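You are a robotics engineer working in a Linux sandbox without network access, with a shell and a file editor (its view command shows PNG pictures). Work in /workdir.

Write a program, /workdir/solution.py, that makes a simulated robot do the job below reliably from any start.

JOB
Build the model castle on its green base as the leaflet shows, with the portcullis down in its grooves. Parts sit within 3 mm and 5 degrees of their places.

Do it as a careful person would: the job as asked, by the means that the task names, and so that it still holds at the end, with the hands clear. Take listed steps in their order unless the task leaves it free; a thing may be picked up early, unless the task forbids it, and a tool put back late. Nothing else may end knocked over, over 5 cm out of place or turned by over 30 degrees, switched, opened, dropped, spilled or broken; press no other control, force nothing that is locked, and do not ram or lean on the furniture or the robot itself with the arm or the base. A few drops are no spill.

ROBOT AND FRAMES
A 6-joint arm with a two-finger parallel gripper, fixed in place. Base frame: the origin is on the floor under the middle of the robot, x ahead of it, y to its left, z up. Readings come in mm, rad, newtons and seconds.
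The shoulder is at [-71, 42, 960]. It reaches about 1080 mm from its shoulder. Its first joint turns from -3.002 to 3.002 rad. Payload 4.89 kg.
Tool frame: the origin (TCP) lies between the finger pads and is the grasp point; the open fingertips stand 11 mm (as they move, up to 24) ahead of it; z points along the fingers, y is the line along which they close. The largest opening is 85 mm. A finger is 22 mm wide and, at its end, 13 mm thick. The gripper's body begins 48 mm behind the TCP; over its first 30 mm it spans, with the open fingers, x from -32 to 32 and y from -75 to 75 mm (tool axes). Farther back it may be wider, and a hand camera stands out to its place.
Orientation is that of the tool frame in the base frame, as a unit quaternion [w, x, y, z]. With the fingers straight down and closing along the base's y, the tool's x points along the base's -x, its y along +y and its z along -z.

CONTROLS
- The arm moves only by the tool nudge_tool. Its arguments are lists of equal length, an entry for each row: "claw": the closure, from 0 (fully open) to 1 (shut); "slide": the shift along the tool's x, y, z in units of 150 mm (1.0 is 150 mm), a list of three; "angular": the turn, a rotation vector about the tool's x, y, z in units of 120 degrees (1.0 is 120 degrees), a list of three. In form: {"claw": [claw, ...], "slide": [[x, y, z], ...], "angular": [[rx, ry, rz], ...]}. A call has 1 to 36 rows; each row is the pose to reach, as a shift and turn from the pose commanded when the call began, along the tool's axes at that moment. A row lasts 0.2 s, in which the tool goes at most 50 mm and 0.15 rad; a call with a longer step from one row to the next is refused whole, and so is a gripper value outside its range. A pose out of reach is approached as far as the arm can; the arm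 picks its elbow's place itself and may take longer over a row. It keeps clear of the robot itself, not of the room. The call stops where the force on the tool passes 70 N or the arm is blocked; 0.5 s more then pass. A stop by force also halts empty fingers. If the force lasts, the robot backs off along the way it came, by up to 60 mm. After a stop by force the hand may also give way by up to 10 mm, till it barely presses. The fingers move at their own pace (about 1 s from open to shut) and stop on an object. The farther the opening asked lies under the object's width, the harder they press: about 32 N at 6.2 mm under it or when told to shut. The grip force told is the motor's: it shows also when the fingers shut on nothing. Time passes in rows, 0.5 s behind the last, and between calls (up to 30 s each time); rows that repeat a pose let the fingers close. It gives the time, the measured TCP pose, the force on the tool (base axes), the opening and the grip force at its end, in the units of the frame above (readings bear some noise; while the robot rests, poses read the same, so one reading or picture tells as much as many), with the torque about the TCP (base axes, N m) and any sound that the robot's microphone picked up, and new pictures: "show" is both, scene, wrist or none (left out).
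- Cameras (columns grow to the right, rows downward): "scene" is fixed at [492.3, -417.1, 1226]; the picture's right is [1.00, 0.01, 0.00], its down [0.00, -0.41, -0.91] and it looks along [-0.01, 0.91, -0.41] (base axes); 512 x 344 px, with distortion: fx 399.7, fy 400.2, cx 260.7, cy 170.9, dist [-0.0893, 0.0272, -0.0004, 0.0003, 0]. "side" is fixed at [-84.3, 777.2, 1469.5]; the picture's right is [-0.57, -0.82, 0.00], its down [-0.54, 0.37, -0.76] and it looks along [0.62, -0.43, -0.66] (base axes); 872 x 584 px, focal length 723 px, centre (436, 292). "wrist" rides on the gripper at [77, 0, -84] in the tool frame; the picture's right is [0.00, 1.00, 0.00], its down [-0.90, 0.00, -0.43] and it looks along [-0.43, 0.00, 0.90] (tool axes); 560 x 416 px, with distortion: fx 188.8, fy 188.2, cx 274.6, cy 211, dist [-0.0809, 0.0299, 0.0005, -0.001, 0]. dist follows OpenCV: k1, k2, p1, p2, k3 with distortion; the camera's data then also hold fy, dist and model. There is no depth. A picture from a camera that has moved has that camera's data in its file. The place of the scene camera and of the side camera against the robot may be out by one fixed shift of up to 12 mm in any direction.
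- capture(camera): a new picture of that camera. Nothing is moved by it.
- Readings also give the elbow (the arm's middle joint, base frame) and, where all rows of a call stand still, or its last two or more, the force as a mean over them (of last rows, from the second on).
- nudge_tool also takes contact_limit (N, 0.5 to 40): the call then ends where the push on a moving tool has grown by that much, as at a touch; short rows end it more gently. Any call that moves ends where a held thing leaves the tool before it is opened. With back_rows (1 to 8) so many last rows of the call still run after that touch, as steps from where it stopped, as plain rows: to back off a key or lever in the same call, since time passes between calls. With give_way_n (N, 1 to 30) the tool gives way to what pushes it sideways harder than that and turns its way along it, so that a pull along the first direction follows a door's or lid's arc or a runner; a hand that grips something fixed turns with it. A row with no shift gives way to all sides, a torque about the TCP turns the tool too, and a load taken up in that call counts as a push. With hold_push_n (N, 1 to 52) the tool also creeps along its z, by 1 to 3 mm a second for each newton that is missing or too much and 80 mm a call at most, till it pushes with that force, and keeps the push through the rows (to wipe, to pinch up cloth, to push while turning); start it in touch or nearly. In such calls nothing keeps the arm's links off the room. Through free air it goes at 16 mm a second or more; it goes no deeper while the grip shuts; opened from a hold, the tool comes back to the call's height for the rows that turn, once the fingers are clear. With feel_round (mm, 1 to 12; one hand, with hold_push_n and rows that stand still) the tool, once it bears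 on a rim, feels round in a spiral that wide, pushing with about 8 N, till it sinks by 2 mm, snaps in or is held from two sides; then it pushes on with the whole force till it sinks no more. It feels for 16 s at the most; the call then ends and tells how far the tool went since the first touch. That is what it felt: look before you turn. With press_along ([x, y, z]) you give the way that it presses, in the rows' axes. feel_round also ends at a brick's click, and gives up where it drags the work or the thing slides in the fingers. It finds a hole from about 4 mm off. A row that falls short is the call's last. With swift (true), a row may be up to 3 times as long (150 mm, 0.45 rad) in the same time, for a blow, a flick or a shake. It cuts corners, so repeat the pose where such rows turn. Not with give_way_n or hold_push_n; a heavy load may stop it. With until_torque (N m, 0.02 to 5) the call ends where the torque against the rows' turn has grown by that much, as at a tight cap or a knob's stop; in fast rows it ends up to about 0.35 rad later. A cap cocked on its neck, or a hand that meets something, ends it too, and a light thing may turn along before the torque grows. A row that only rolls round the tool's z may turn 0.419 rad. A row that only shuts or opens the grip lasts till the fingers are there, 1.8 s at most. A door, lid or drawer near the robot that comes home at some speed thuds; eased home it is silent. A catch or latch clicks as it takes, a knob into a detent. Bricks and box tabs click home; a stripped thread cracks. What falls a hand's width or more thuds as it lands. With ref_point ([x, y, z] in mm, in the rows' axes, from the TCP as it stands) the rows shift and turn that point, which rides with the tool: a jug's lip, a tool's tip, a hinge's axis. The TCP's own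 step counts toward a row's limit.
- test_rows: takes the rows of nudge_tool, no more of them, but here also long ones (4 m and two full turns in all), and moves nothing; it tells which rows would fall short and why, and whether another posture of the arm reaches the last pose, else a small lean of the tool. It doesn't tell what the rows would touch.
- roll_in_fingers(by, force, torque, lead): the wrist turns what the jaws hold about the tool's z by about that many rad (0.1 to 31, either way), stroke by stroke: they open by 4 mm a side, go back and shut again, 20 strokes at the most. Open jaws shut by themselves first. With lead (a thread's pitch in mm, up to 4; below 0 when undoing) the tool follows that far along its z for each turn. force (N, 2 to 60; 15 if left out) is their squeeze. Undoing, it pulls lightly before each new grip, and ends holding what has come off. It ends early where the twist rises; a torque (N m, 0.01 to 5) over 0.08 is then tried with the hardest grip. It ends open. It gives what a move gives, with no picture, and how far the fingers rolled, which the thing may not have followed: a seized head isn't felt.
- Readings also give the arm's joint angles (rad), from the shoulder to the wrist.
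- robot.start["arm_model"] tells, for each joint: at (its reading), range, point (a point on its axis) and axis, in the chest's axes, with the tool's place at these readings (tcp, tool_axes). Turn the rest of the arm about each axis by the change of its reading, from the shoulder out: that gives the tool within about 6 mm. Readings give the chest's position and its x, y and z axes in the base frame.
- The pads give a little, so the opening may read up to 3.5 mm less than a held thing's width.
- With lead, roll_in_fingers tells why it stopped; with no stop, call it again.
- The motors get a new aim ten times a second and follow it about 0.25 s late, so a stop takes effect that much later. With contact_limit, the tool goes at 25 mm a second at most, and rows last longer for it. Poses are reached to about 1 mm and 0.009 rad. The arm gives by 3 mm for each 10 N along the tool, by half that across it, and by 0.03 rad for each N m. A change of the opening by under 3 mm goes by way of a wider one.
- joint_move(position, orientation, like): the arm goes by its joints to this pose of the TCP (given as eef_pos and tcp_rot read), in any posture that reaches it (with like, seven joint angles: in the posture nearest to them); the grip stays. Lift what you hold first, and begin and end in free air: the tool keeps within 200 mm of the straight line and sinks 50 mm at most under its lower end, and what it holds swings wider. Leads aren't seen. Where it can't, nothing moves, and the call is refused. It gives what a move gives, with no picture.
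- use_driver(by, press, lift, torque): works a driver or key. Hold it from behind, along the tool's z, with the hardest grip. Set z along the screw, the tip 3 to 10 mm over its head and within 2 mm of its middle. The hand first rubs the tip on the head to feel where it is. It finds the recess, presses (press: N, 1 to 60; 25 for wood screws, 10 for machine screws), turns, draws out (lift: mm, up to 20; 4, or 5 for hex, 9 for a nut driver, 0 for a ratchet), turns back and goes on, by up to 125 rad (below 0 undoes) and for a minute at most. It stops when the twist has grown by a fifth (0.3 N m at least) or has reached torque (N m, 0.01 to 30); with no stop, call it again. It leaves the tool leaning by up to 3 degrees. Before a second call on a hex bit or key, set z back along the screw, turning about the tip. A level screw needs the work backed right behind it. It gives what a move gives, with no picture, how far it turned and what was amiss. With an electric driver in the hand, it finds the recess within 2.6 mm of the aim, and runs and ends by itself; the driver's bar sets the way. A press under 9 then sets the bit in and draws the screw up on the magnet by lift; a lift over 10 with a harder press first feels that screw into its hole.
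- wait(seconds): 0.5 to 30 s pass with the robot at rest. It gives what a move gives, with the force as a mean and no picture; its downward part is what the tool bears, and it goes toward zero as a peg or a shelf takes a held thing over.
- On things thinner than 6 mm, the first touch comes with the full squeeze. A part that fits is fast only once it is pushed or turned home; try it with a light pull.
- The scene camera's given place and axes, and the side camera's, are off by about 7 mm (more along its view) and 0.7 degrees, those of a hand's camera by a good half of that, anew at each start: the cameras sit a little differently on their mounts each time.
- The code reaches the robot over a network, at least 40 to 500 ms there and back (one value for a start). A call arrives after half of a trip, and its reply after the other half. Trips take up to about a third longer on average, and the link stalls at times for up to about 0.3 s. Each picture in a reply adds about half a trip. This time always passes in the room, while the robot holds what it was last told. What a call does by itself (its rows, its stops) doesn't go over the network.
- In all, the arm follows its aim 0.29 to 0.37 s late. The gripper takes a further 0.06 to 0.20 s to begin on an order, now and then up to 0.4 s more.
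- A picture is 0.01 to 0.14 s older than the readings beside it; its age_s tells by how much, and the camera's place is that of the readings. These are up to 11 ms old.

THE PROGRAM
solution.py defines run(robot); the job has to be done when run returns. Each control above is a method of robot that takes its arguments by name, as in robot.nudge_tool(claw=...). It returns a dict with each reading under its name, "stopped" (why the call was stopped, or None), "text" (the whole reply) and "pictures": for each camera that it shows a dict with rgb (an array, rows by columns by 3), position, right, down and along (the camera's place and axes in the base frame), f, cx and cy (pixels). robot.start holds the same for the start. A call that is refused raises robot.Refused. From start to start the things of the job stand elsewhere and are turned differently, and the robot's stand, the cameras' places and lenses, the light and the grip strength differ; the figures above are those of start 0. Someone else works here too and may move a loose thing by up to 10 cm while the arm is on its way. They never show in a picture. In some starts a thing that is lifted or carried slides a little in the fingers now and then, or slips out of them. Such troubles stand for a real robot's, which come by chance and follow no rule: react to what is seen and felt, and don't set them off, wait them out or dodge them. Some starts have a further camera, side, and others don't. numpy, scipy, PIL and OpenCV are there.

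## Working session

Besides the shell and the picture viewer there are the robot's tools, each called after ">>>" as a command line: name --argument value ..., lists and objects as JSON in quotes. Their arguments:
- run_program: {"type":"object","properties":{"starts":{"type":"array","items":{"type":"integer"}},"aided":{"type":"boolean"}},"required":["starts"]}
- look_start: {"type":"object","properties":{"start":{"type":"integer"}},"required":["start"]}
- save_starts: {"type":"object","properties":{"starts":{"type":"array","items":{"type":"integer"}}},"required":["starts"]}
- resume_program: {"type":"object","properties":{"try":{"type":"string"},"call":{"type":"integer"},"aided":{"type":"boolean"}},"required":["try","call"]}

Start 0 reads:
time: 0.0
eef_pos: [65.2, 451.1, 1020.2]
tcp_rot: [0.0, 0.0, 1.0, 0.0]
ft_force: [0.1, 0.5, -0.4]
wrist_torque: [0.04, -0.02, 0.0]
grip_width: 85.1
grasp_force: 0.0
joint angles: [1.258, -0.099, 0.0, 1.983, 1.885, 1.571, 1.258]
elbow: [41.4, -40.5, 1382.6]
chest position: [0.0, -0.2, 959.9]
chest axes: [[1.0, 0.0, 0.0], [0.0, 1.0, 0.0], [0.0, 0.0, 1.0]]
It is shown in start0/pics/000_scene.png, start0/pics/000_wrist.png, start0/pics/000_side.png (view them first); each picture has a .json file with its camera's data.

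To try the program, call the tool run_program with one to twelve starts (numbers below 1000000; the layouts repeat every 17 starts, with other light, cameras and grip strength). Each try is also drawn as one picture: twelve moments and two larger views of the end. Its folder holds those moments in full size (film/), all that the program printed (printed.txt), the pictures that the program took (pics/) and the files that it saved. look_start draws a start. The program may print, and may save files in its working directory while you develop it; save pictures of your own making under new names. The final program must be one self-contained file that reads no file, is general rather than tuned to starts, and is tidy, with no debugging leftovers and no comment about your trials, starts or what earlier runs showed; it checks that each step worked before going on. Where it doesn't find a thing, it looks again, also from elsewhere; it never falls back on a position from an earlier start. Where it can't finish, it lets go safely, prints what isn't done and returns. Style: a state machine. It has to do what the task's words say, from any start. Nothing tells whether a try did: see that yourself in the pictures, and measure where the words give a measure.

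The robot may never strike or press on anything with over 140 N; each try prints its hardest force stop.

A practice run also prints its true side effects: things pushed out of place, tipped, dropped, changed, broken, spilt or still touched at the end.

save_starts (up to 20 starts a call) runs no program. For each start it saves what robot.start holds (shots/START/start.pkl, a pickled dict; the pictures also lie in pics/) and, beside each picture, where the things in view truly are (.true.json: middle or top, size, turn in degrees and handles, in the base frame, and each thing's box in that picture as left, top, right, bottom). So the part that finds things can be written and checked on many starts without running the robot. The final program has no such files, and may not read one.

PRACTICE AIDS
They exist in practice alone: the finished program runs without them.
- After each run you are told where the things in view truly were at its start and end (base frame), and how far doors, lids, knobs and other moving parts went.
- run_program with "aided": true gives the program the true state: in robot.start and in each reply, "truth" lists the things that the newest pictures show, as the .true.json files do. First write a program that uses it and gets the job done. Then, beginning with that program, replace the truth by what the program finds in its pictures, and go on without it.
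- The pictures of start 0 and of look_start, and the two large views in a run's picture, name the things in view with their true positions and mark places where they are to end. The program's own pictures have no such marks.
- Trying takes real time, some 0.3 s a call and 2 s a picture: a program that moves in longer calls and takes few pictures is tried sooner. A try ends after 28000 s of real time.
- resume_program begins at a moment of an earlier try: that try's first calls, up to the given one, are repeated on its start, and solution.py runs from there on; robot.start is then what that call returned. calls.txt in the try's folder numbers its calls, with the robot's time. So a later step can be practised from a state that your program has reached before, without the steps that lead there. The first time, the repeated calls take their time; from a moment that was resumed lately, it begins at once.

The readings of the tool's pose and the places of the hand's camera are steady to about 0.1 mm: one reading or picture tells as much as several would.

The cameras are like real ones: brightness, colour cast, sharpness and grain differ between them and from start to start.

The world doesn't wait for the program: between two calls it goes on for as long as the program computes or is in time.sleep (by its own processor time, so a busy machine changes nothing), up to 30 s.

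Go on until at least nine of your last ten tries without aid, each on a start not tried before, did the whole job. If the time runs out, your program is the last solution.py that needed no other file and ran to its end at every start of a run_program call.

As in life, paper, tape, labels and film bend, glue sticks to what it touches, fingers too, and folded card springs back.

```bash
cd /workdir; ls -laR . | head -50; cat start0/pics/*.json; nproc; free -g
```

```text
.:
total 16
drwxr-xr-x  4 agent agent 4096 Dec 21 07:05 .
drwxr-xr-x 22 root  root  4096 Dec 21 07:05 ..
drwxr-xr-x  2 agent agent 4096 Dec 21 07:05 pics
drwxr-xr-x  3 agent agent 4096 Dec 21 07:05 start0

./pics:
total 8
drwxr-xr-x 2 agent agent 4096 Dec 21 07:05 .
drwxr-xr-x 4 agent agent 4096 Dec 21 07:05 ..

./start0:
total 12
drwxr-xr-x 3 agent agent 4096 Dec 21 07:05 .
drwxr-xr-x 4 agent agent 4096 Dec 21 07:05 ..
drwxr-xr-x 2 agent agent 4096 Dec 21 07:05 pics

./start0/pics:
total 1344
drwxr-xr-x 2 agent agent   4096 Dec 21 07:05 .
drwxr-xr-x 3 agent agent   4096 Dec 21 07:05 ..
-rw-r--r-- 1 agent agent    272 Jan  1  1970 000_scene.json
-rw-r--r-- 1 agent agent 285180 Jan  1  1970 000_scene.png
-rw-r--r-- 1 agent agent    195 Jan  1  1970 000_side.json
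-rw-r--r-- 1 agent agent 726288 Jan  1  1970 000_side.png
-rw-r--r-- 1 agent agent    273 Jan  1  1970 000_wrist.json
-rw-r--r-- 1 agent agent 337649 Jan  1  1970 000_wrist.png
{"position": [492.3, -417.1, 1226.0], "right": [1.0, 0.0087, 0.0], "down": [0.0036, -0.4109, -0.9117], "along": [-0.0079, 0.9116, -0.4109], "f": 399.7, "cx": 260.7, "cy": 170.9, "fy": 400.2, "dist": [-0.0893, 0.0272, -0.0004, 0.0003, 0], "model": "radial", "age_s": 0.023}{"position": [-84.3, 777.2, 1469.5], "right": [-0.5667, -0.8239, 0.0], "down": [-0.5403, 0.3716, -0.755], "along": [0.622, -0.4279, -0.6558], "f": 723.3, "cx": 436.0, "cy": 292.0, "age_s": 0.051}{"position": [-11.0, 451.4, 1104.5], "right": [0.0007, 1.0, -0.0004], "down": [0.9028, -0.0004, 0.4302], "along": [0.4302, -0.0007, -0.9028], "f": 188.8, "cx": 274.6, "cy": 211.0, "fy": 188.2, "dist": [-0.0809, 0.0299, 0.0005, -0.001, 0], "model": "radial", "age_s": 0.046}2
               total        used        free      shared  buff/cache   available
Mem:               3           0           3           0           0           3
Swap:              0           0           0
```

View /workdir/start0/pics/000_scene.png

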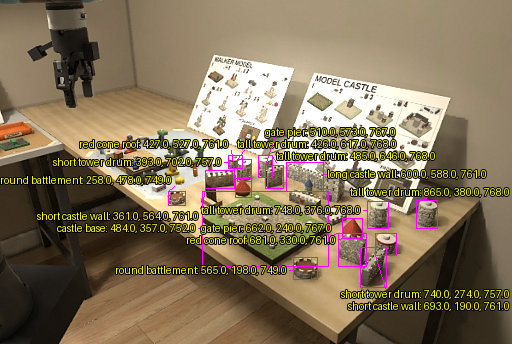

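View /workdir/start0/pics/000_wrist.png

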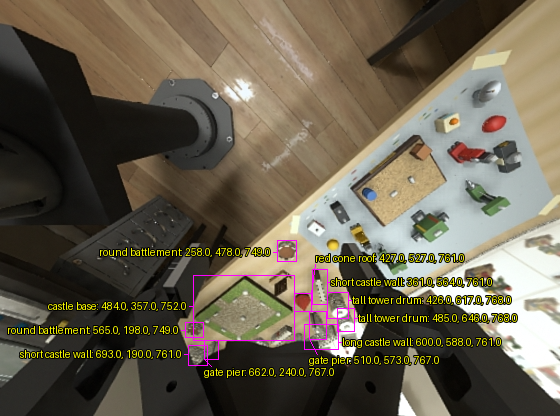

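View /workdir/start0/pics/000_side.png

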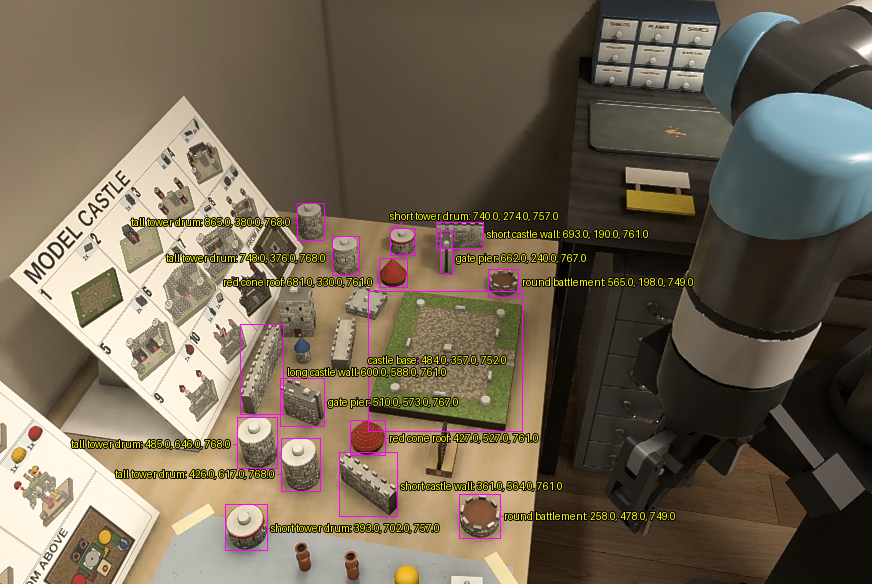

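>>> save_starts --starts '[0,1,2,3,4,5,6,7,8,9,10,11,12,13,14,15,16]'

```text
shots/0: start.pkl, pics/000_scene.true.json, pics/000_wrist.true.json, pics/000_side.true.json
shots/1: start.pkl, pics/000_scene.true.json, pics/000_wrist.true.json, pics/000_side.true.json
shots/2: start.pkl, pics/000_scene.true.json, pics/000_wrist.true.json, pics/000_side.true.json
shots/3: start.pkl, pics/000_scene.true.json, pics/000_wrist.true.json, pics/000_side.true.json
shots/4: start.pkl, pics/000_scene.true.json, pics/000_wrist.true.json, pics/000_side.true.json
shots/5: start.pkl, pics/000_scene.true.json, pics/000_wrist.true.json, pics/000_side.true.json
shots/6: start.pkl, pics/000_scene.true.json, pics/000_wrist.true.json, pics/000_side.true.json
shots/7: start.pkl, pics/000_scene.true.json, pics/000_wrist.true.json, pics/000_side.true.json
shots/8: start.pkl, pics/000_scene.true.json, pics/000_wrist.true.json, pics/000_side.true.json
shots/9: start.pkl, pics/000_scene.true.json, pics/000_wrist.true.json, pics/000_side.true.json
shots/10: start.pkl, pics/000_scene.true.json, pics/000_wrist.true.json, pics/000_side.true.json
shots/11: start.pkl, pics/000_scene.true.json, pics/000_wrist.true.json, pics/000_side.true.json
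shots/12: start.pkl, pics/000_scene.true.json, pics/000_wrist.true.json, pics/000_side.true.json
shots/13: start.pkl, pics/000_scene.true.json, pics/000_wrist.true.json, pics/000_side.true.json
shots/14: start.pkl, pics/000_scene.true.json, pics/000_wrist.true.json, pics/000_side.true.json
shots/15: start.pkl, pics/000_scene.true.json, pics/000_wrist.true.json, pics/000_side.true.json
shots/16: start.pkl, pics/000_scene.true.json, pics/000_wrist.true.json, pics/000_side.true.json
```

>>> look_start --start 1

```text
time: 0.0
eef_pos: [185.5, 540.9, 1019.5]
tcp_rot: [0.0, 0.0, 1.0, 0.0]
ft_force: [-0.7, 0.1, 0.6]
wrist_torque: [0.0, 0.01, -0.01]
grip_width: 85.4
grasp_force: 0.1
joint angles: [1.1, 0.154, 0.0, 1.724, 1.878, 1.571, 1.1]
elbow: [82.7, 58.8, 1380.1]
chest position: [-0.0, 0.1, 959.9]
chest axes: [[1.0, 0.0, 0.0], [0.0, 1.0, 0.0], [0.0, 0.0, 1.0]]
pictures: runs/002_start1/pics/000_scene.png, runs/002_start1/pics/000_wrist.png, runs/002_start1/pics/000_side.png
```

```bash
cd /workdir; ls -R shots/0 runs; cat shots/0/pics/000_side.true.json; echo; cat shots/0/pics/000_scene.true.json; echo; python3 -c "
import pickle
d=pickle.load(open('shots/0/start.pkl','rb'))
for k,v in d.items():
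    if k=='pictures':
        for c,p in v.items(): print(c,{a:(b if a!='rgb' else b.shape) for a,b in p.items()})
    else: print(k,v)
"; python3 -V; pip list 2>/dev/null; which gcc g++ cc
```

```text
runs:
002_start1

runs/002_start1:
pics

runs/002_start1/pics:
000_scene.json
000_scene.png
000_side.json
000_side.png
000_wrist.json
000_wrist.png

shots/0:
pics
start.pkl

shots/0/pics:
000_scene.json
000_scene.png
000_scene.true.json
000_side.json
000_side.png
000_side.true.json
000_wrist.json
000_wrist.png
000_wrist.true.json
{"time_s": 0.0, "things": [{"name": "castle base", "centre": [484.0, 357.0, 752.0], "size": [230.0, 180.0, 25.0], "yaw": -45.0, "tilt": 0, "foot_top_z": [740.0, 765.0], "box": [368, 291, 522, 431]}, {"name": "tall tower drum", "centre": [426.0, 617.0, 768.0], "size": [40.0, 40.0, 57.0], "yaw": 33.0, "tilt": 0, "foot_top_z": [740.0, 797.0], "box": [281, 438, 320, 491]}, {"name": "tall tower drum", "centre": [485.0, 646.0, 768.0], "size": [40.0, 40.0, 57.0], "yaw": 38.0, "tilt": 0, "foot_top_z": [740.0, 797.0], "box": [237, 417, 277, 468]}, {"name": "tall tower drum", "centre": [748.0, 376.0, 768.0], "size": [40.0, 40.0, 57.0], "yaw": -28.0, "tilt": 0, "foot_top_z": [740.0, 797.0], "box": [332, 236, 359, 275]}, {"name": "tall tower drum", "centre": [865.0, 380.0, 768.0], "size": [40.0, 40.0, 57.0], "yaw": -141.0, "tilt": 0, "foot_top_z": [740.0, 797.0], "box": [297, 203, 324, 240]}, {"name": "short tower drum", "centre": [393.0, 702.0, 757.0], "size": [40.0, 40.0, 35.0], "yaw": 90.0, "tilt": 0, "foot_top_z": [740.0, 775.0], "box": [225, 504, 267, 550]}, {"name": "red cone roof", "centre": [427.0, 527.0, 761.0], "size": [44.0, 44.0, 43.0], "yaw": 54.0, "tilt": 0, "foot_top_z": [740.0, 783.0], "box": [350, 420, 385, 455]}, {"name": "round battlement",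 "centre": [258.0, 478.0, 749.0], "size": [45.0, 45.0, 19.0], "yaw": 45.0, "tilt": 0, "foot_top_z": [740.0, 759.0], "box": [459, 494, 500, 538]}, {"name": "short castle wall", "centre": [361.0, 564.0, 761.0], "size": [78.0, 14.0, 42.0], "yaw": -163.0, "tilt": 0, "foot_top_z": [740.0, 782.0], "box": [339, 452, 397, 516]}, {"name": "gate pier", "centre": [510.0, 573.0, 767.0], "size": [48.0, 18.0, 55.0], "yaw": 31.0, "tilt": 0, "foot_top_z": [740.0, 795.0], "box": [280, 378, 324, 426]}, {"name": "short tower drum", "centre": [740.0, 274.0, 757.0], "size": [40.0, 40.0, 35.0], "yaw": -39.0, "tilt": 0, "foot_top_z": [740.0, 775.0], "box": [390, 228, 415, 255]}, {"name": "red cone roof", "centre": [681.0, 330.0, 761.0], "size": [44.0, 44.0, 43.0], "yaw": -146.0, "tilt": 0, "foot_top_z": [740.0, 783.0], "box": [379, 258, 407, 287]}, {"name": "round battlement", "centre": [565.0, 198.0, 749.0], "size": [45.0, 45.0, 19.0], "yaw": -162.0, "tilt": 0, "foot_top_z": [740.0, 759.0], "box": [488, 269, 518, 297]}, {"name": "short castle wall", "centre": [693.0, 190.0, 761.0], "size": [78.0, 14.0, 42.0], "yaw": 54.0, "tilt": 0, "foot_top_z": [740.0, 782.0], "box": [436, 222, 483, 248]}, {"name": "gate pier", "centre": [662.0, 240.0, 767.0], "size": [48.0, 18.0, 55.0], "yaw": -34.0, "tilt": 0, "foot_top_z": [740.0, 795.0], "box": [440, 230, 452, 274]}, {"name": "long castle wall", "centre": [600.0, 588.0, 761.0], "size": [128.0, 14.0, 42.0], "yaw": 138.0, "tilt": 0, "foot_top_z": [740.0, 782.0], "box": [240, 324, 283, 414]}]}
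{"time_s": 0.0, "things": [{"name": "castle base", "centre": [484.0, 357.0, 752.0], "size": [230.0, 180.0, 25.0], "yaw": -45.0, "tilt": 0, "foot_top_z": [740.0, 765.0], "box": [202, 191, 328, 266]}, {"name": "tall tower drum", "centre": [426.0, 617.0, 768.0], "size": [40.0, 40.0, 57.0], "yaw": 33.0, "tilt": 0, "foot_top_z": [740.0, 797.0], "box": [237, 159, 251, 181]}, {"name": "tall tower drum", "centre": [485.0, 646.0, 768.0], "size": [40.0, 40.0, 57.0], "yaw": 38.0, "tilt": 0, "foot_top_z": [740.0, 797.0], "box": [258, 155, 272, 177]}, {"name": "tall tower drum", "centre": [748.0, 376.0, 768.0], "size": [40.0, 40.0, 57.0], "yaw": -28.0, "tilt": 0, "foot_top_z": [740.0, 797.0], "box": [367, 201, 388, 228]}, {"name": "tall tower drum", "centre": [865.0, 380.0, 768.0], "size": [40.0, 40.0, 57.0], "yaw": -141.0, "tilt": 0, "foot_top_z": [740.0, 797.0], "box": [416, 200, 437, 228]}, {"name": "short tower drum", "centre": [393.0, 702.0, 757.0], "size": [40.0, 40.0, 35.0], "yaw": 90.0, "tilt": 0, "foot_top_z": [740.0, 775.0], "box": [228, 155, 242, 168]}, {"name": "red cone roof", "centre": [427.0, 527.0, 761.0], "size": [44.0, 44.0, 43.0], "yaw": 54.0, "tilt": 0, "foot_top_z": [740.0, 783.0], "box": [235, 178, 251, 197]}, {"name": "round battlement", "centre": [258.0, 478.0, 749.0], "size": [45.0, 45.0, 19.0], "yaw": 45.0, "tilt": 0, "foot_top_z": [740.0, 759.0], "box": [168, 191, 185, 205]}, {"name": "short castle wall", "centre": [361.0, 564.0, 761.0], "size": [78.0, 14.0, 42.0], "yaw": -163.0, "tilt": 0, "foot_top_z": [740.0, 782.0], "box": [205, 170, 234, 188]}, {"name": "gate pier", "centre": [510.0, 573.0, 767.0], "size": [48.0, 18.0, 55.0], "yaw": 31.0, "tilt": 0, "foot_top_z": [740.0, 795.0], "box": [265, 165, 283, 188]}, {"name": "short tower drum", "centre": [740.0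, 274.0, 757.0], "size": [40.0, 40.0, 35.0], "yaw": -39.0, "tilt": 0, "foot_top_z": [740.0, 775.0], "box": [375, 233, 396, 255]}, {"name": "red cone roof", "centre": [681.0, 330.0, 761.0], "size": [44.0, 44.0, 43.0], "yaw": -146.0, "tilt": 0, "foot_top_z": [740.0, 783.0], "box": [342, 218, 362, 238]}, {"name": "round battlement", "centre": [565.0, 198.0, 749.0], "size": [45.0, 45.0, 19.0], "yaw": -162.0, "tilt": 0, "foot_top_z": [740.0, 759.0], "box": [293, 257, 317, 279]}, {"name": "short castle wall", "centre": [693.0, 190.0, 761.0], "size": [78.0, 14.0, 42.0], "yaw": 54.0, "tilt": 0, "foot_top_z": [740.0, 782.0], "box": [360, 247, 386, 287]}, {"name": "gate pier", "centre": [662.0, 240.0, 767.0], "size": [48.0, 18.0, 55.0], "yaw": -34.0, "tilt": 0, "foot_top_z": [740.0, 795.0], "box": [338, 233, 366, 266]}, {"name": "long castle wall", "centre": [600.0, 588.0, 761.0], "size": [128.0, 14.0, 42.0], "yaw": 138.0, "tilt": 0, "foot_top_z": [740.0, 782.0], "box": [286, 162, 323, 191]}]}
stopped None
text time: 0.0
eef_pos: [65.2, 451.1, 1020.2]
tcp_rot: [0.0, 0.0, 1.0, 0.0]
ft_force: [0.1, 0.5, -0.4]
wrist_torque: [0.04, -0.02, 0.0]
grip_width: 85.1
grasp_force: 0.0
joint angles: [1.258, -0.099, 0.0, 1.983, 1.885, 1.571, 1.258]
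elbow: [41.4, -40.5, 1382.6]
chest position: [0.0, -0.2, 959.9]
chest axes: [[1.0, 0.0, 0.0], [0.0, 1.0, 0.0], [0.0, 0.0, 1.0]]
time 0.0
eef_pos [65.2, 451.1, 1020.2]
tcp_rot [0.0, 0.0, 1.0, 0.0]
ft_force [0.1, 0.5, -0.4]
wrist_torque [0.04, -0.02, 0.0]
grip_width 85.1
grasp_force 0.0
joint angles [1.258, -0.099, 0.0, 1.983, 1.885, 1.571, 1.258]
elbow [41.4, -40.5, 1382.6]
chest position [0.0, -0.2, 959.9]
chest axes [[1.0, 0.0, 0.0], [0.0, 1.0, 0.0], [0.0, 0.0, 1.0]]
scene {'position': array([ 492.3, -417.1, 1226. ]), 'right': array([1.    , 0.0087, 0.    ]), 'down': array([ 0.0036, -0.4109, -0.9117]), 'along': array([-0.0079,  0.9116, -0.4109]), 'f': 399.7, 'cx': 260.7, 'cy': 170.9, 'fy': 400.2, 'dist': array([-0.0893,  0.0272, -0.0004,  0.0003,  0.    ]), 'model': 'radial', 'age_s': 0.023, 'rgb': (344, 512, 3)}
wrist {'position': array([ -11. ,  451.4, 1104.5]), 'right': array([ 7.e-04,  1.e+00, -4.e-04]), 'down': array([ 9.028e-01, -4.000e-04,  4.302e-01]), 'along': array([ 4.302e-01, -7.000e-04, -9.028e-01]), 'f': 188.8, 'cx': 274.6, 'cy': 211.0, 'fy': 188.2, 'dist': array([-0.0809,  0.0299,  0.0005, -0.001 ,  0.    ]), 'model': 'radial', 'age_s': 0.046, 'rgb': (416, 560, 3)}
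side {'position': array([ -84.3,  777.2, 1469.5]), 'right': array([-0.5667, -0.8239,  0.    ]), 'down': array([-0.5403,  0.3716, -0.755 ]), 'along': array([ 0.622 , -0.4279, -0.6558]), 'f': 723.3, 'cx': 436.0, 'cy': 292.0, 'age_s': 0.051, 'rgb': (584, 872, 3)}
arm_model {'at': [1.25803, -0.09896, 0.0, 1.98339, 1.88443, 1.5708, 1.25803], 'range': [[-2.96706, 2.96706], [-1.65806, 1.95477], [0.0, 0.0], [0.03491, 2.86234], [-1.15192, 4.76475], [-2.96706, 2.96706], [-3.05433, 3.05433]], 'point': [[60.0, 0.0, 0.0], [-71.3, 42.5, 0.0], [-71.3, 42.5, 0.0], [40.4, -37.8, 422.9], [155.2, 317.0, 302.0], [34.3, 356.1, 302.0], [65.1, 451.2, 202.0]], 'axis': [[0.0, 0.0, 1.0], [-0.9515, 0.3077, 0.0], [0.0, 0.0, 0.0], [-0.9515, 0.3077, 0.0], [0.9515, -0.3077, 0.0], [-0.3077, -0.9515, 0.0], [0.0, 0.0, -1.0]], 'slides': [False, False, False, False, False, False, False], 'tcp': [65.1, 451.2, 59.9], 'tool_axes': [[-1.0, 0.0, 0.0], [0.0, 1.0, 0.0], [0.0, 0.0, -1.0]]}
Python 3.13.15which: no gcc in (/usr/local/sbin:/usr/local/bin:/usr/sbin:/usr/bin:/sbin:/bin)
which: no g++ in (/usr/local/sbin:/usr/local/bin:/usr/sbin:/usr/bin:/sbin:/bin)
which: no cc in (/usr/local/sbin:/usr/local/bin:/usr/sbin:/usr/bin:/sbin:/bin)
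```

View /workdir/runs/002_start1/pics/000_side.png

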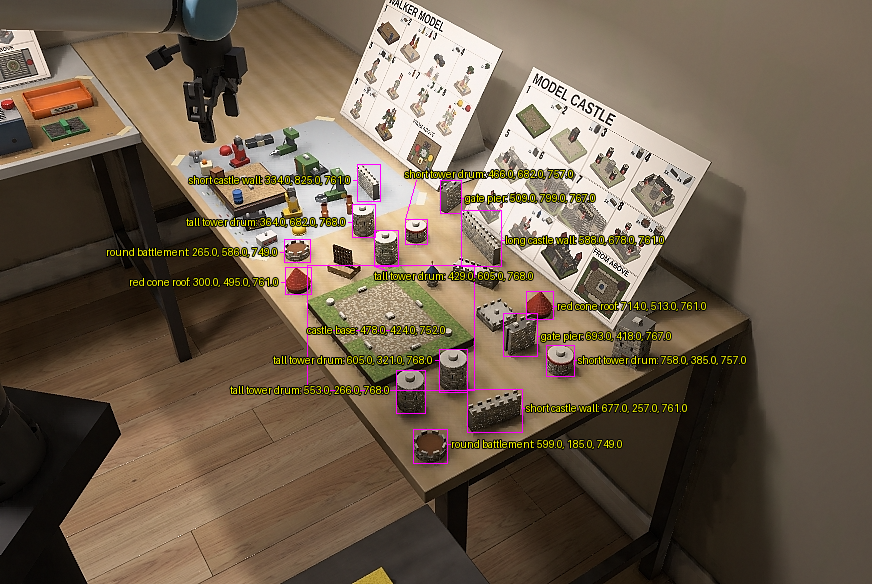

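View /workdir/runs/002_start1/pics/000_scene.png

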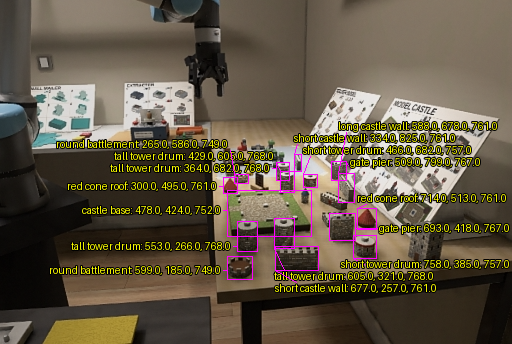

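```bash
cd /workdir; mkdir -p v; python3 -c "
import cv2,numpy as np
ims=[cv2.resize(cv2.imread(f'shots/{s}/pics/000_side.png'),(654,438),interpolation=cv2.INTER_AREA) for s in range(17)]
for k in range(2):
    a=ims[k*9:k*9+9]
    while len(a)<9: a.append(np.zeros_like(a[0]))
    cv2.imwrite(f'v/sides{k}.png',np.vstack([np.hstack(a[i*3:i*3+3]) for i in range(3)]))
"
```

```text
(no output)
```

View /workdir/v/sides0.png

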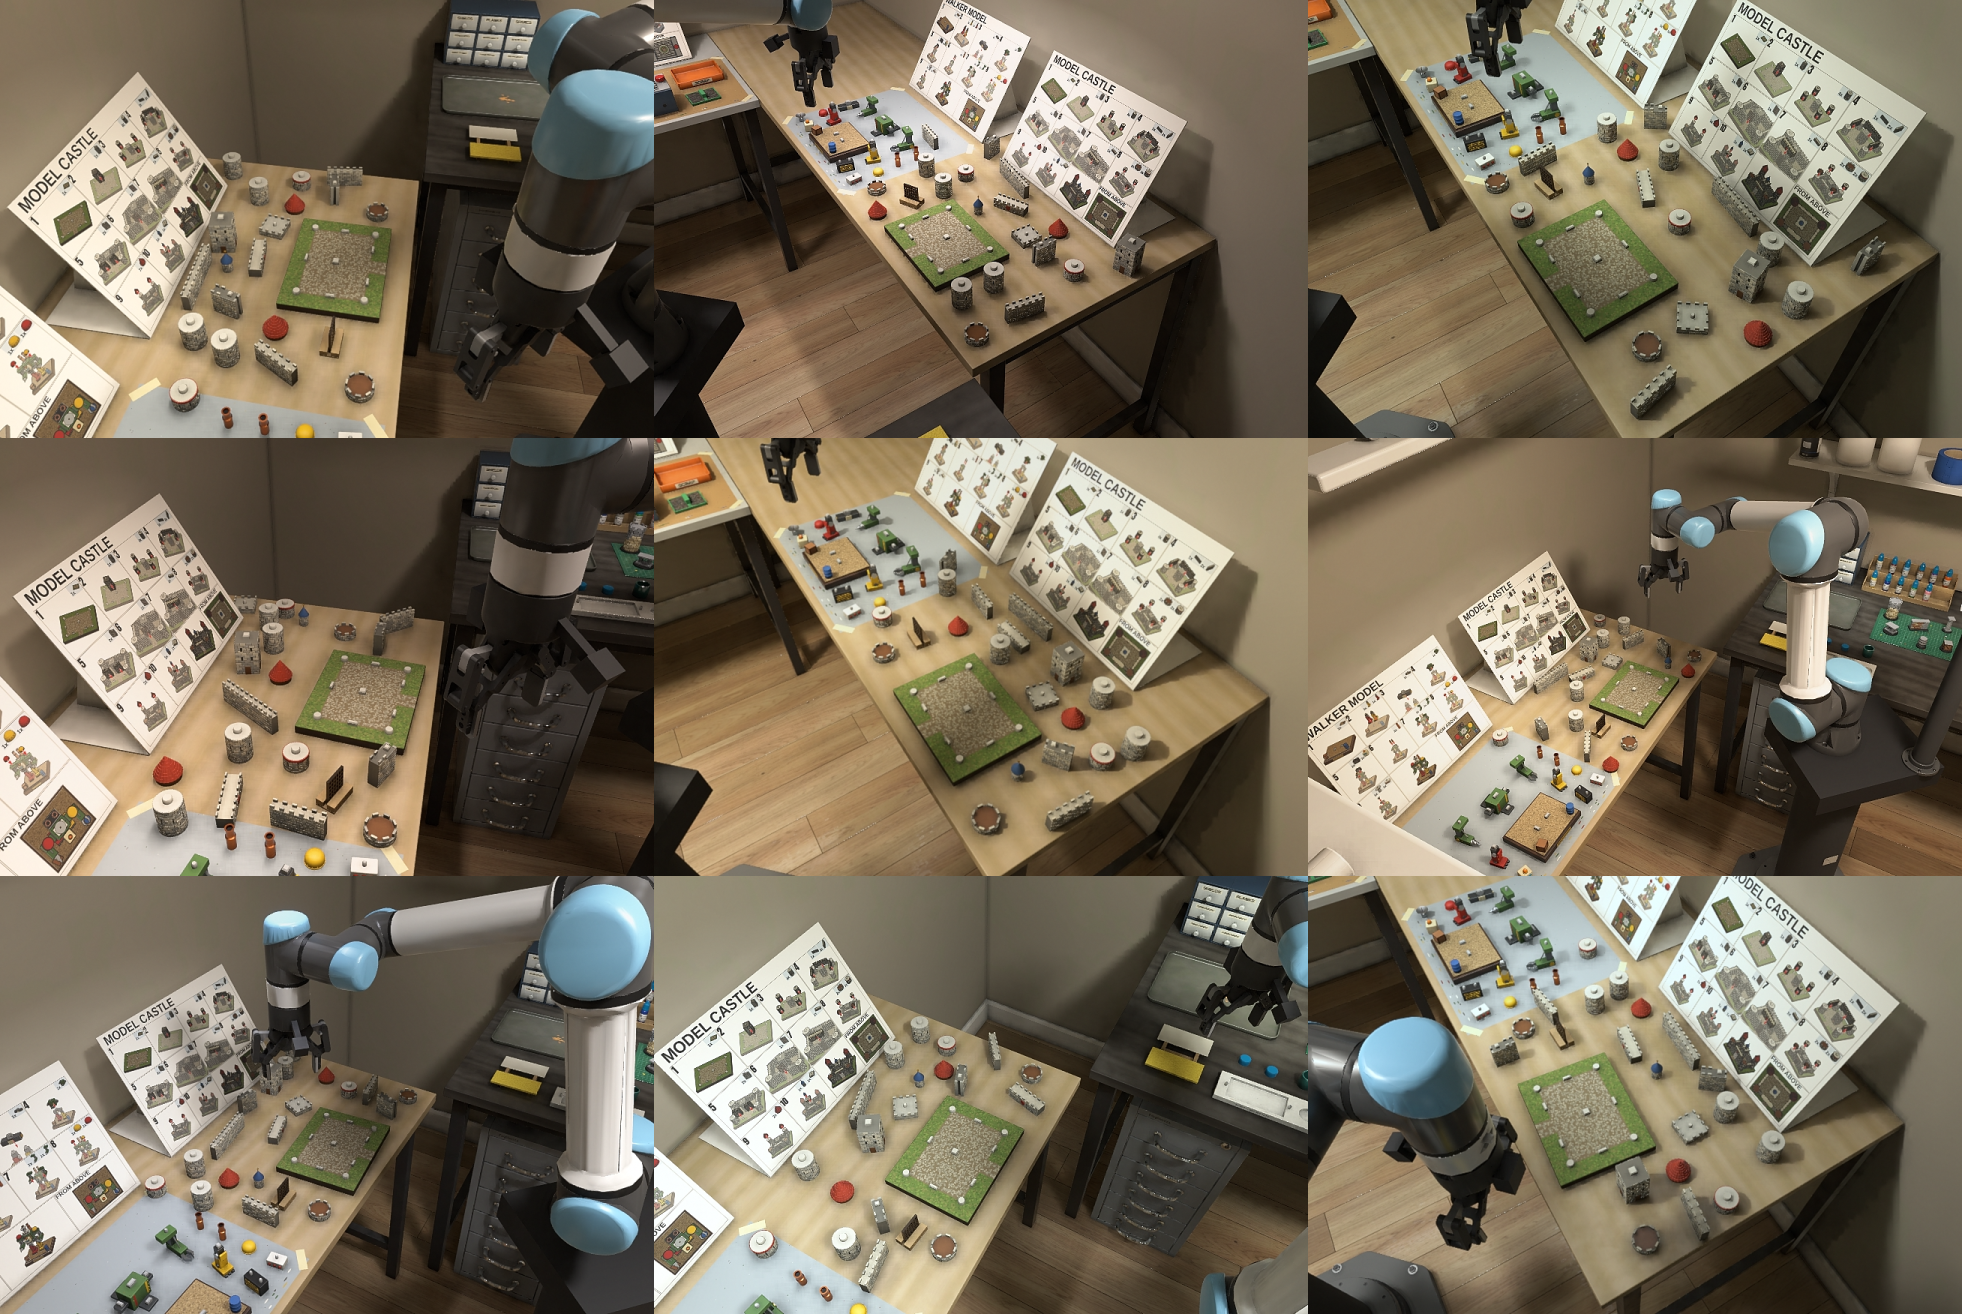

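View /workdir/v/sides1.png

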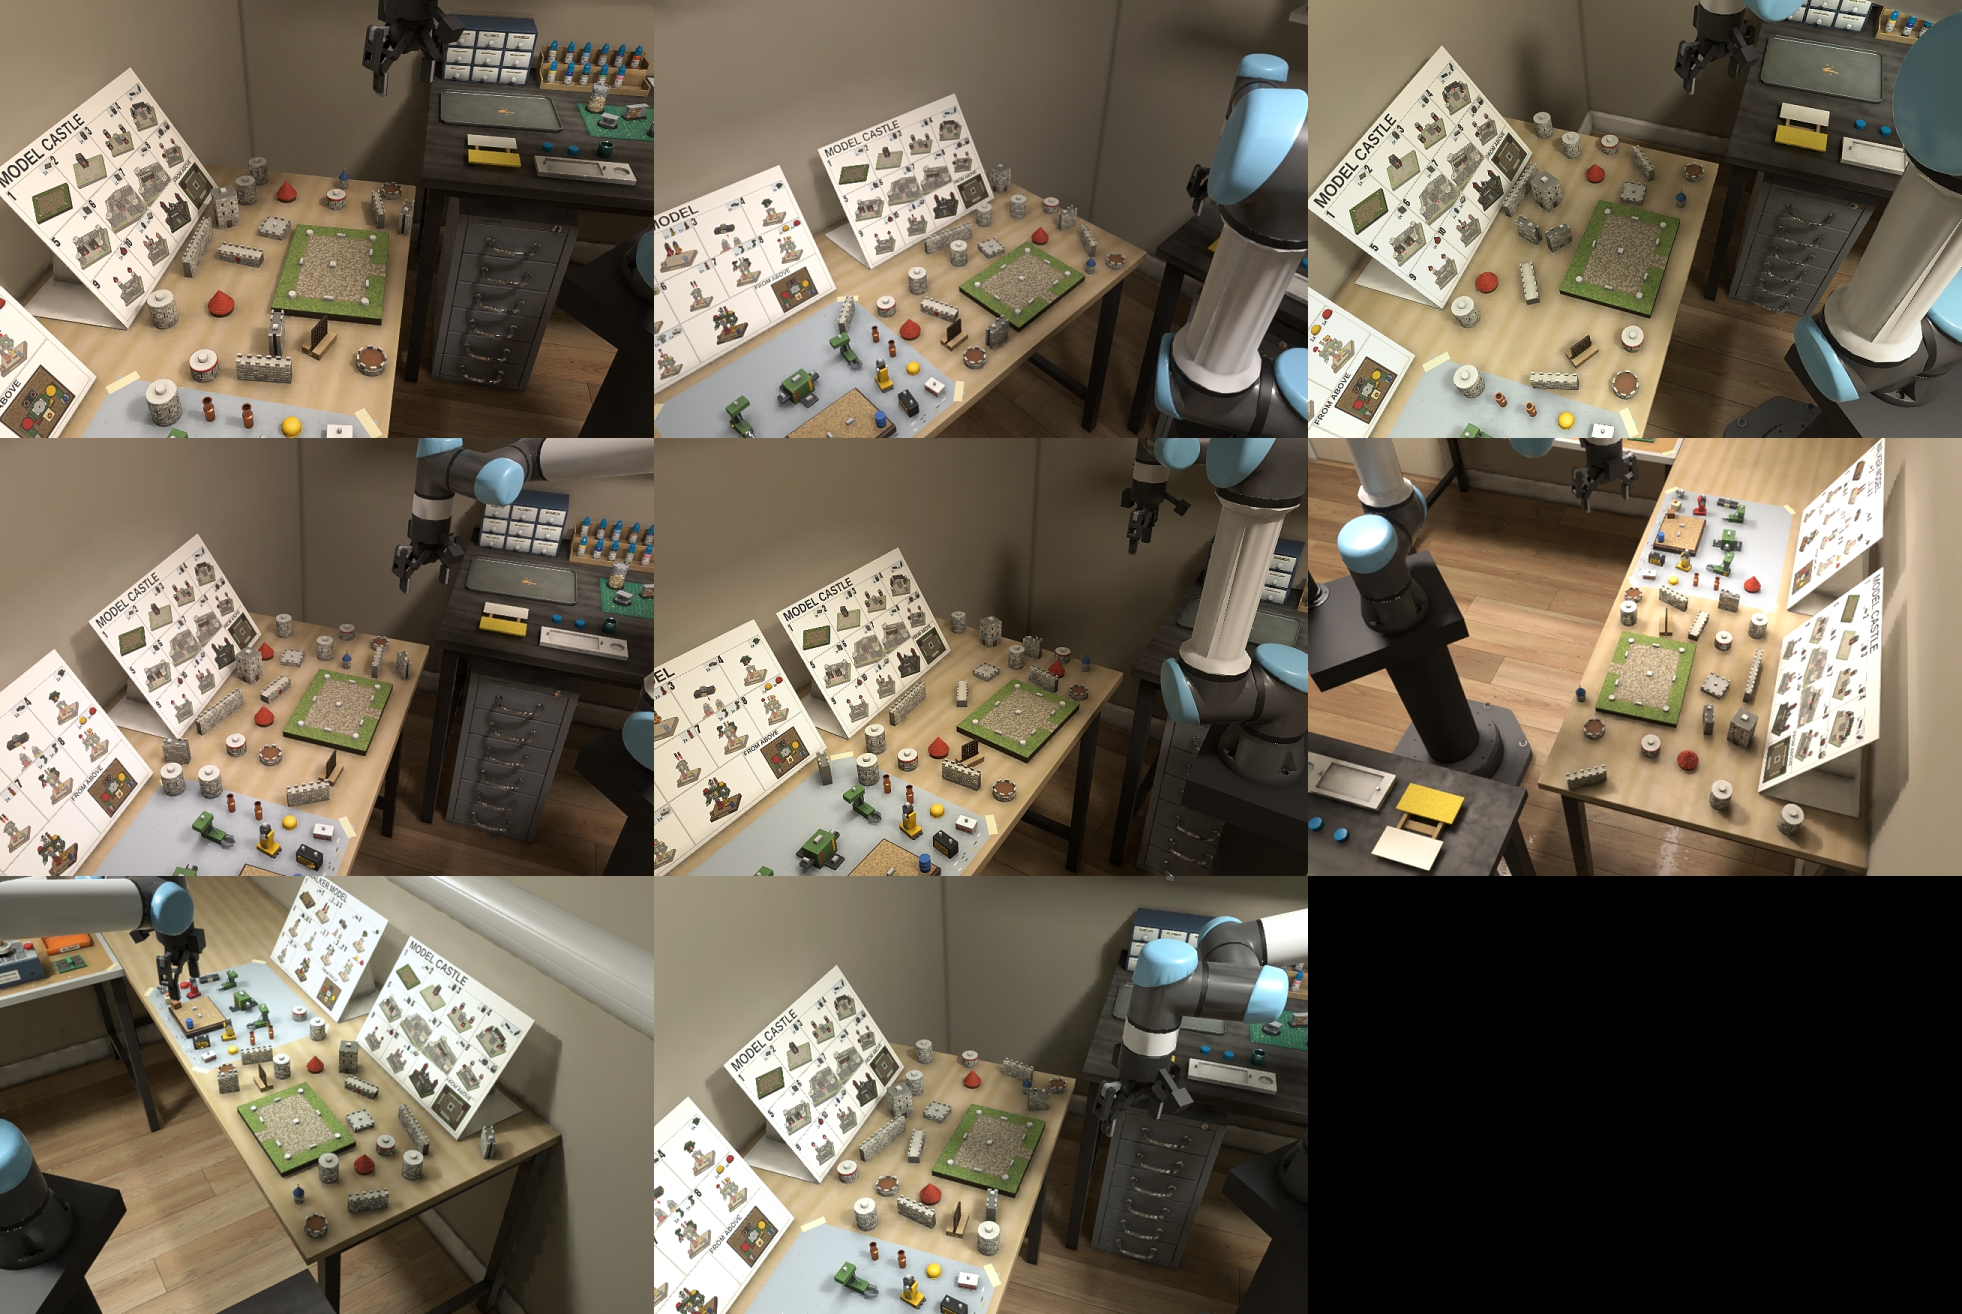

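```bash
cd /workdir; mkdir -p dev; cat > dev/util.py <<'E'
import numpy as np, cv2, json, pickle
def ray(c,uv):
    K=np.array([[c['f'],0,c['cx']],[0,c.get('fy',c['f']),c['cy']],[0,0,1.]])
    d=np.array(c.get('dist',[0]*5),float)
    p=cv2.undistortPointsIter(np.array(uv,float).reshape(-1,1,2),K,d,None,None,(3,50,1e-9)).reshape(-1,2)
    R=np.array([c['right'],c['down'],c['along']]).T
    r=np.c_[p,np.ones(len(p))]@R.T
    return r/np.linalg.norm(r,axis=1)[:,None]
def tri(cs,uvs):
    A=np.zeros((3,3));b=np.zeros(3)
    for c,uv in zip(cs,uvs):
        r=ray(c,uv)[0];M=np.eye(3)-np.outer(r,r);A+=M;b+=M@np.array(c['position'])
    return np.linalg.solve(A,b)
def onz(c,uv,z):
    r=ray(c,uv);p=np.array(c['position'],float)
    return p+r*((z-p[2])/r[:,2])[:,None]
E
cd dev; python3 -c "
from util import *
d=pickle.load(open('../shots/0/start.pkl','rb'))['pictures']
for a,b in [((10,275),(310,67)),((184,96),(451,98)),((304,250),(410,213))]:
    print(tri([d['side'],d['scene']],[a,b]))
print(onz(d['side'],[(205,450),(304,250)],740))
"
```

```text
[ 626.97179014  813.33759101 1010.81006618]
[942.50035812 520.90162758 994.29199823]
[841.20528689 415.19505523 732.85075893]
[[524.52740986 702.89410826 740.        ]
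 [817.85436572 420.62887526 740.        ]]
```

```bash
cd /workdir; cat > dev/exp_common.py <<'E'
import numpy as np, cv2, pickle, math
from scipy.spatial.transform import Rotation as Rot
def q2R(q): return Rot.from_quat([q[1],q[2],q[3],q[0]]).as_matrix()
def down(yaw):
    # tool x points along yaw
    c,s=math.cos(yaw),math.sin(yaw)
    return np.array([[c,s,0],[s,-c,0],[0,0,-1.]])
CAMP=np.array([77,0,-84.]); CAMR=np.array([[0,1,0],[-.9028,0,-.4302],[-.4302,0,.9028]]).T
class Arm:
    def __init__(s,robot):
        s.r=robot; s.last=robot.start; s.p=np.array(robot.start['eef_pos']); s.R=q2R(robot.start['tcp_rot']); s.claw=0; s.log=[]
    def go(s,p,R=None,claw=None,show='none',step=45,hold=0,**kw):
        R=s.R if R is None else R; p=np.array(p,float)
        if claw is not None: s.claw=claw
        d=s.R.T@(p-s.p); w=Rot.from_matrix(s.R.T@R).as_rotvec()
        n=max(1,math.ceil(np.linalg.norm(d)/step),math.ceil(np.linalg.norm(w)/.14))
        f=[(i+1)/n for i in range(n)]+[1]*hold
        r=s.r.nudge_tool(claw=[s.claw]*len(f),slide=[(d*t/150).tolist() for t in f],angular=[(w*t/math.radians(120)).tolist() for t in f],show=show,**kw)
        s.last=r
        pm=np.array(r['eef_pos']);Rm=q2R(r['tcp_rot'])
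        print('go',p.round(1),'err',(pm-p).round(2),np.degrees(Rot.from_matrix(Rm@R.T).as_rotvec()).round(2),'F',r['ft_force'],'w',r['grip_width'],r['stopped'],'t',r['time'],r['joint angles'])
        if r['stopped']: s.p,s.R=pm,Rm
        else: s.p,s.R=p,R
        return r
    def snap(s,tag,cam='wrist'):
        r=s.r.capture(camera=cam); s.log.append((tag,r,s.last)); return r
    def save(s,n='log.pkl'): pickle.dump(s.log,open(n,'wb'))
E
cat dev/exp_common.py > solution.py; cat >> solution.py <<'E'
def run(robot):
    a=Arm(robot)
    print(robot.start.get('truth'))
    B=np.array([484,357,740.]); ex=np.array([.7071,-.7071,0]); ey=np.array([.7071,.7071,0]); ez=np.array([0,0,1.])
    R=down(math.radians(225))
    r=a.go(B+ez*230+ey*20,R,hold=2)
    print(r['text'])
    r=a.snap('top'); print(r['text'], r.keys())
    for u,v in [(-230,20),(-230,160),(0,160),(230,160),(230,20)]:
        a.go(B+ez*200+ex*u+ey*v,R,hold=2); a.snap('top')
    a.go(B+ez*230,R)
    # leaflet
    C=np.array([728,613,872.]); n=np.array([-.606,-.615,.5]); up=np.array([.35,.355,.866]); rt=np.cross(up,n)
    al=-n; dn=-up
    Rc=np.array([rt,dn,al]).T
    Rt=Rc@CAMR.T
    Rt=Rot.from_matrix(Rt).as_matrix()
    for d,pts in [(230,[(0,20)]),(160,[(-150,90),(-50,90),(50,90),(150,90),(150,20),(50,20),(-50,20),(-150,20),(-150,-30),(-50,-30),(50,-30),(150,-30)])]:
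        for u,v in pts:
            pc=C+rt*u+up*v+n*d
            p=pc-Rt@CAMP
            print(p)
            a.go(p,Rt,hold=2); a.snap('leaf')
    a.go(B+ez*230,R)
    a.save()
E
```

```text
(no output)
```

>>> run_program --starts '[0]' --aided true

```text
start 0: the program ran to its end; ended at 51 s after 40 calls; force stops 0; side effects: none; picture: runs/003_start0/film.png
truly, at the start (base frame, mm): castle base middle [484.0, 357.0, 752.0], turned -45.0 degrees; tall tower drum middle [426.0, 617.0, 768.0], turned 33.0 degrees; tall tower drum middle [485.0, 646.0, 768.0], turned 38.0 degrees; tall tower drum middle [748.0, 376.0, 768.0], turned -28.0 degrees; tall tower drum middle [865.0, 380.0, 768.0], turned -141.0 degrees; short tower drum middle [393.0, 702.0, 757.0], turned 90.0 degrees; red cone roof middle [427.0, 527.0, 761.0], turned 54.0 degrees; round battlement middle [258.0, 478.0, 749.0], turned 45.0 degrees; short castle wall middle [361.0, 564.0, 761.0], turned -163.0 degrees; gate pier middle [510.0, 573.0, 767.0], turned 31.0 degrees; short tower drum middle [740.0, 274.0, 757.0], turned -39.0 degrees; red cone roof middle [681.0, 330.0, 761.0], turned -146.0 degrees; round battlement middle [565.0, 198.0, 749.0], turned -162.0 degrees; short castle wall middle [693.0, 190.0, 761.0], turned 54.0 degrees; gate pier middle [662.0, 240.0, 767.0], turned -34.0 degrees; long castle wall middle [600.0, 588.0, 761.0], turned 138.0 degrees
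truly, at the end (base frame, mm): castle base middle [446.0, 395.0, 752.0], turned -41.0 degrees; tall tower drum middle [426.0, 617.0, 768.0], turned 33.0 degrees; tall tower drum middle [485.0, 646.0, 768.0], turned 38.0 degrees; tall tower drum middle [748.0, 376.0, 768.0], turned -28.0 degrees; tall tower drum middle [865.0, 380.0, 768.0], turned -141.0 degrees; short tower drum middle [393.0, 702.0, 757.0], turned 90.0 degrees; red cone roof middle [375.0, 557.0, 761.0], turned 62.0 degrees; round battlement middle [258.0, 478.0, 749.0], turned 45.0 degrees; short castle wall middle [352.0, 577.0, 761.0], turned -144.0 degrees; gate pier middle [510.0, 573.0, 767.0], turned 31.0 degrees; short tower drum middle [740.0, 274.0, 757.0], turned -39.0 degrees; red cone roof middle [681.0, 330.0, 761.0], turned -146.0 degrees; round battlement middle [565.0, 198.0, 749.0], turned -162.0 degrees; short castle wall middle [692.0, 184.0, 761.0], turned 54.0 degrees; gate pier middle [616.0, 340.0, 749.0], turned -10.0 degrees; long castle wall middle [600.0, 588.0, 761.0], turned 138.0 degrees
  5.44 57.08] [-1.75 -3.29  2.12] F [-0.3, -0.1, -0.1] w 85.1 stopped in row 4: the arm was blocked (forearm on something outside); the commanded pose is now the measured one t 33.0 [0.269, 1.1, 0.0, 1.325, 3.922, 1.014, 3.04]
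[728.05355993 542.03538683 885.93003219]
go [728.1 542.  885.9] err [ 38.95 -29.14  38.27] [-1.53 -2.42  1.32] F [0.4, -0.4, -1.2] w 85.1 stopped in row 4: the arm was blocked (forearm on something outside); the commanded pose is now the measured one t 34.5 [0.347, 1.098, 0.0, 1.395, 3.985, 1.107, 3.06]
[657.04455993 612.01498683 885.94203219]
go [657.  612.  885.9] err [ 61.26 -55.31  28.26] [-1.69 -2.49  0.97] F [0.7, 0.3, 0.4] w 85.1 stopped in row 4: the arm was blocked (forearm on something outside); the commanded pose is now the measured one t 36.0 [0.445, 1.096, 0.0, 1.442, 4.033, 1.211, 3.063]
[586.03555993 681.99458683 885.95403219]
go [586. 682. 886.] err [ 87.46 -79.59  28.65] [-2.03 -2.99  0.48] F [0.6, 0.4, -0.1] w 85.1 stopped in row 4: the arm was blocked (forearm on something outside); the commanded pose is now the measured one t 37.5 [0.548, 1.091, 0.0, 1.457, 4.049, 1.323, 3.061]
[568.53555993 664.24458683 842.65403219]
go [568.5 664.2 842.7] err [ 93.26 -55.64  87.15] [-1.6  -4.05  0.28] F [-0.6, 0.2, -0.6] w 85.1 stopped in row 3: the arm was blocked (forearm on something outside); the commanded pose is now the measured one t 39.6 [0.571, 1.068, 0.0, 1.473, 4.06, 1.347, 3.061]
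[639.54455993 594.26498683 842.64203219]
go [639.5 594.3 842.6] err [16.56 11.74 90.36] [-1.41 -4.49  0.29] F [0.0, -0.3, 0.6] w 85.1 stopped in row 3: the arm was blocked (forearm on something outside); the commanded pose is now the measured one t 41.7 [0.571, 1.058, 0.0, 1.492, 4.077, 1.347, 3.06]
[710.55355993 524.28538683 842.63003219]
go [710.6 524.3 842.6] err [-39.65  60.41  86.47] [-1.31 -4.27  0.65] F [-0.4, 0.1, 0.6] w 85.1 stopped in row 3: the arm was blocked (forearm on something outside); the commanded pose is now the measured one t 43.8 [0.525, 1.059, 0.0, 1.506, 4.091, 1.295, 3.06]
[781.56255993 454.30578683 842.61803219]
go [781.6 454.3 842.6] err [-95.36 108.69  91.28] [-0.8  -4.84  0.9 ] F [1.0, 0.2, 0.6] w 85.1 stopped in row 3: the arm was blocked (forearm on something outside); the commanded pose is now the measured one t 46.0 [0.478, 1.052, 0.0, 1.513, 4.105, 1.246, 3.061]
go [484. 357. 970.] err [-0.1 -0.2  0.5] [-0.15  0.06 -0.08] F [-0.4, 0.1, 0.4] w 85.1 None t 51.4 [0.456, 0.195, 0.0, 1.808, 2.002, 1.573, -0.328]
```

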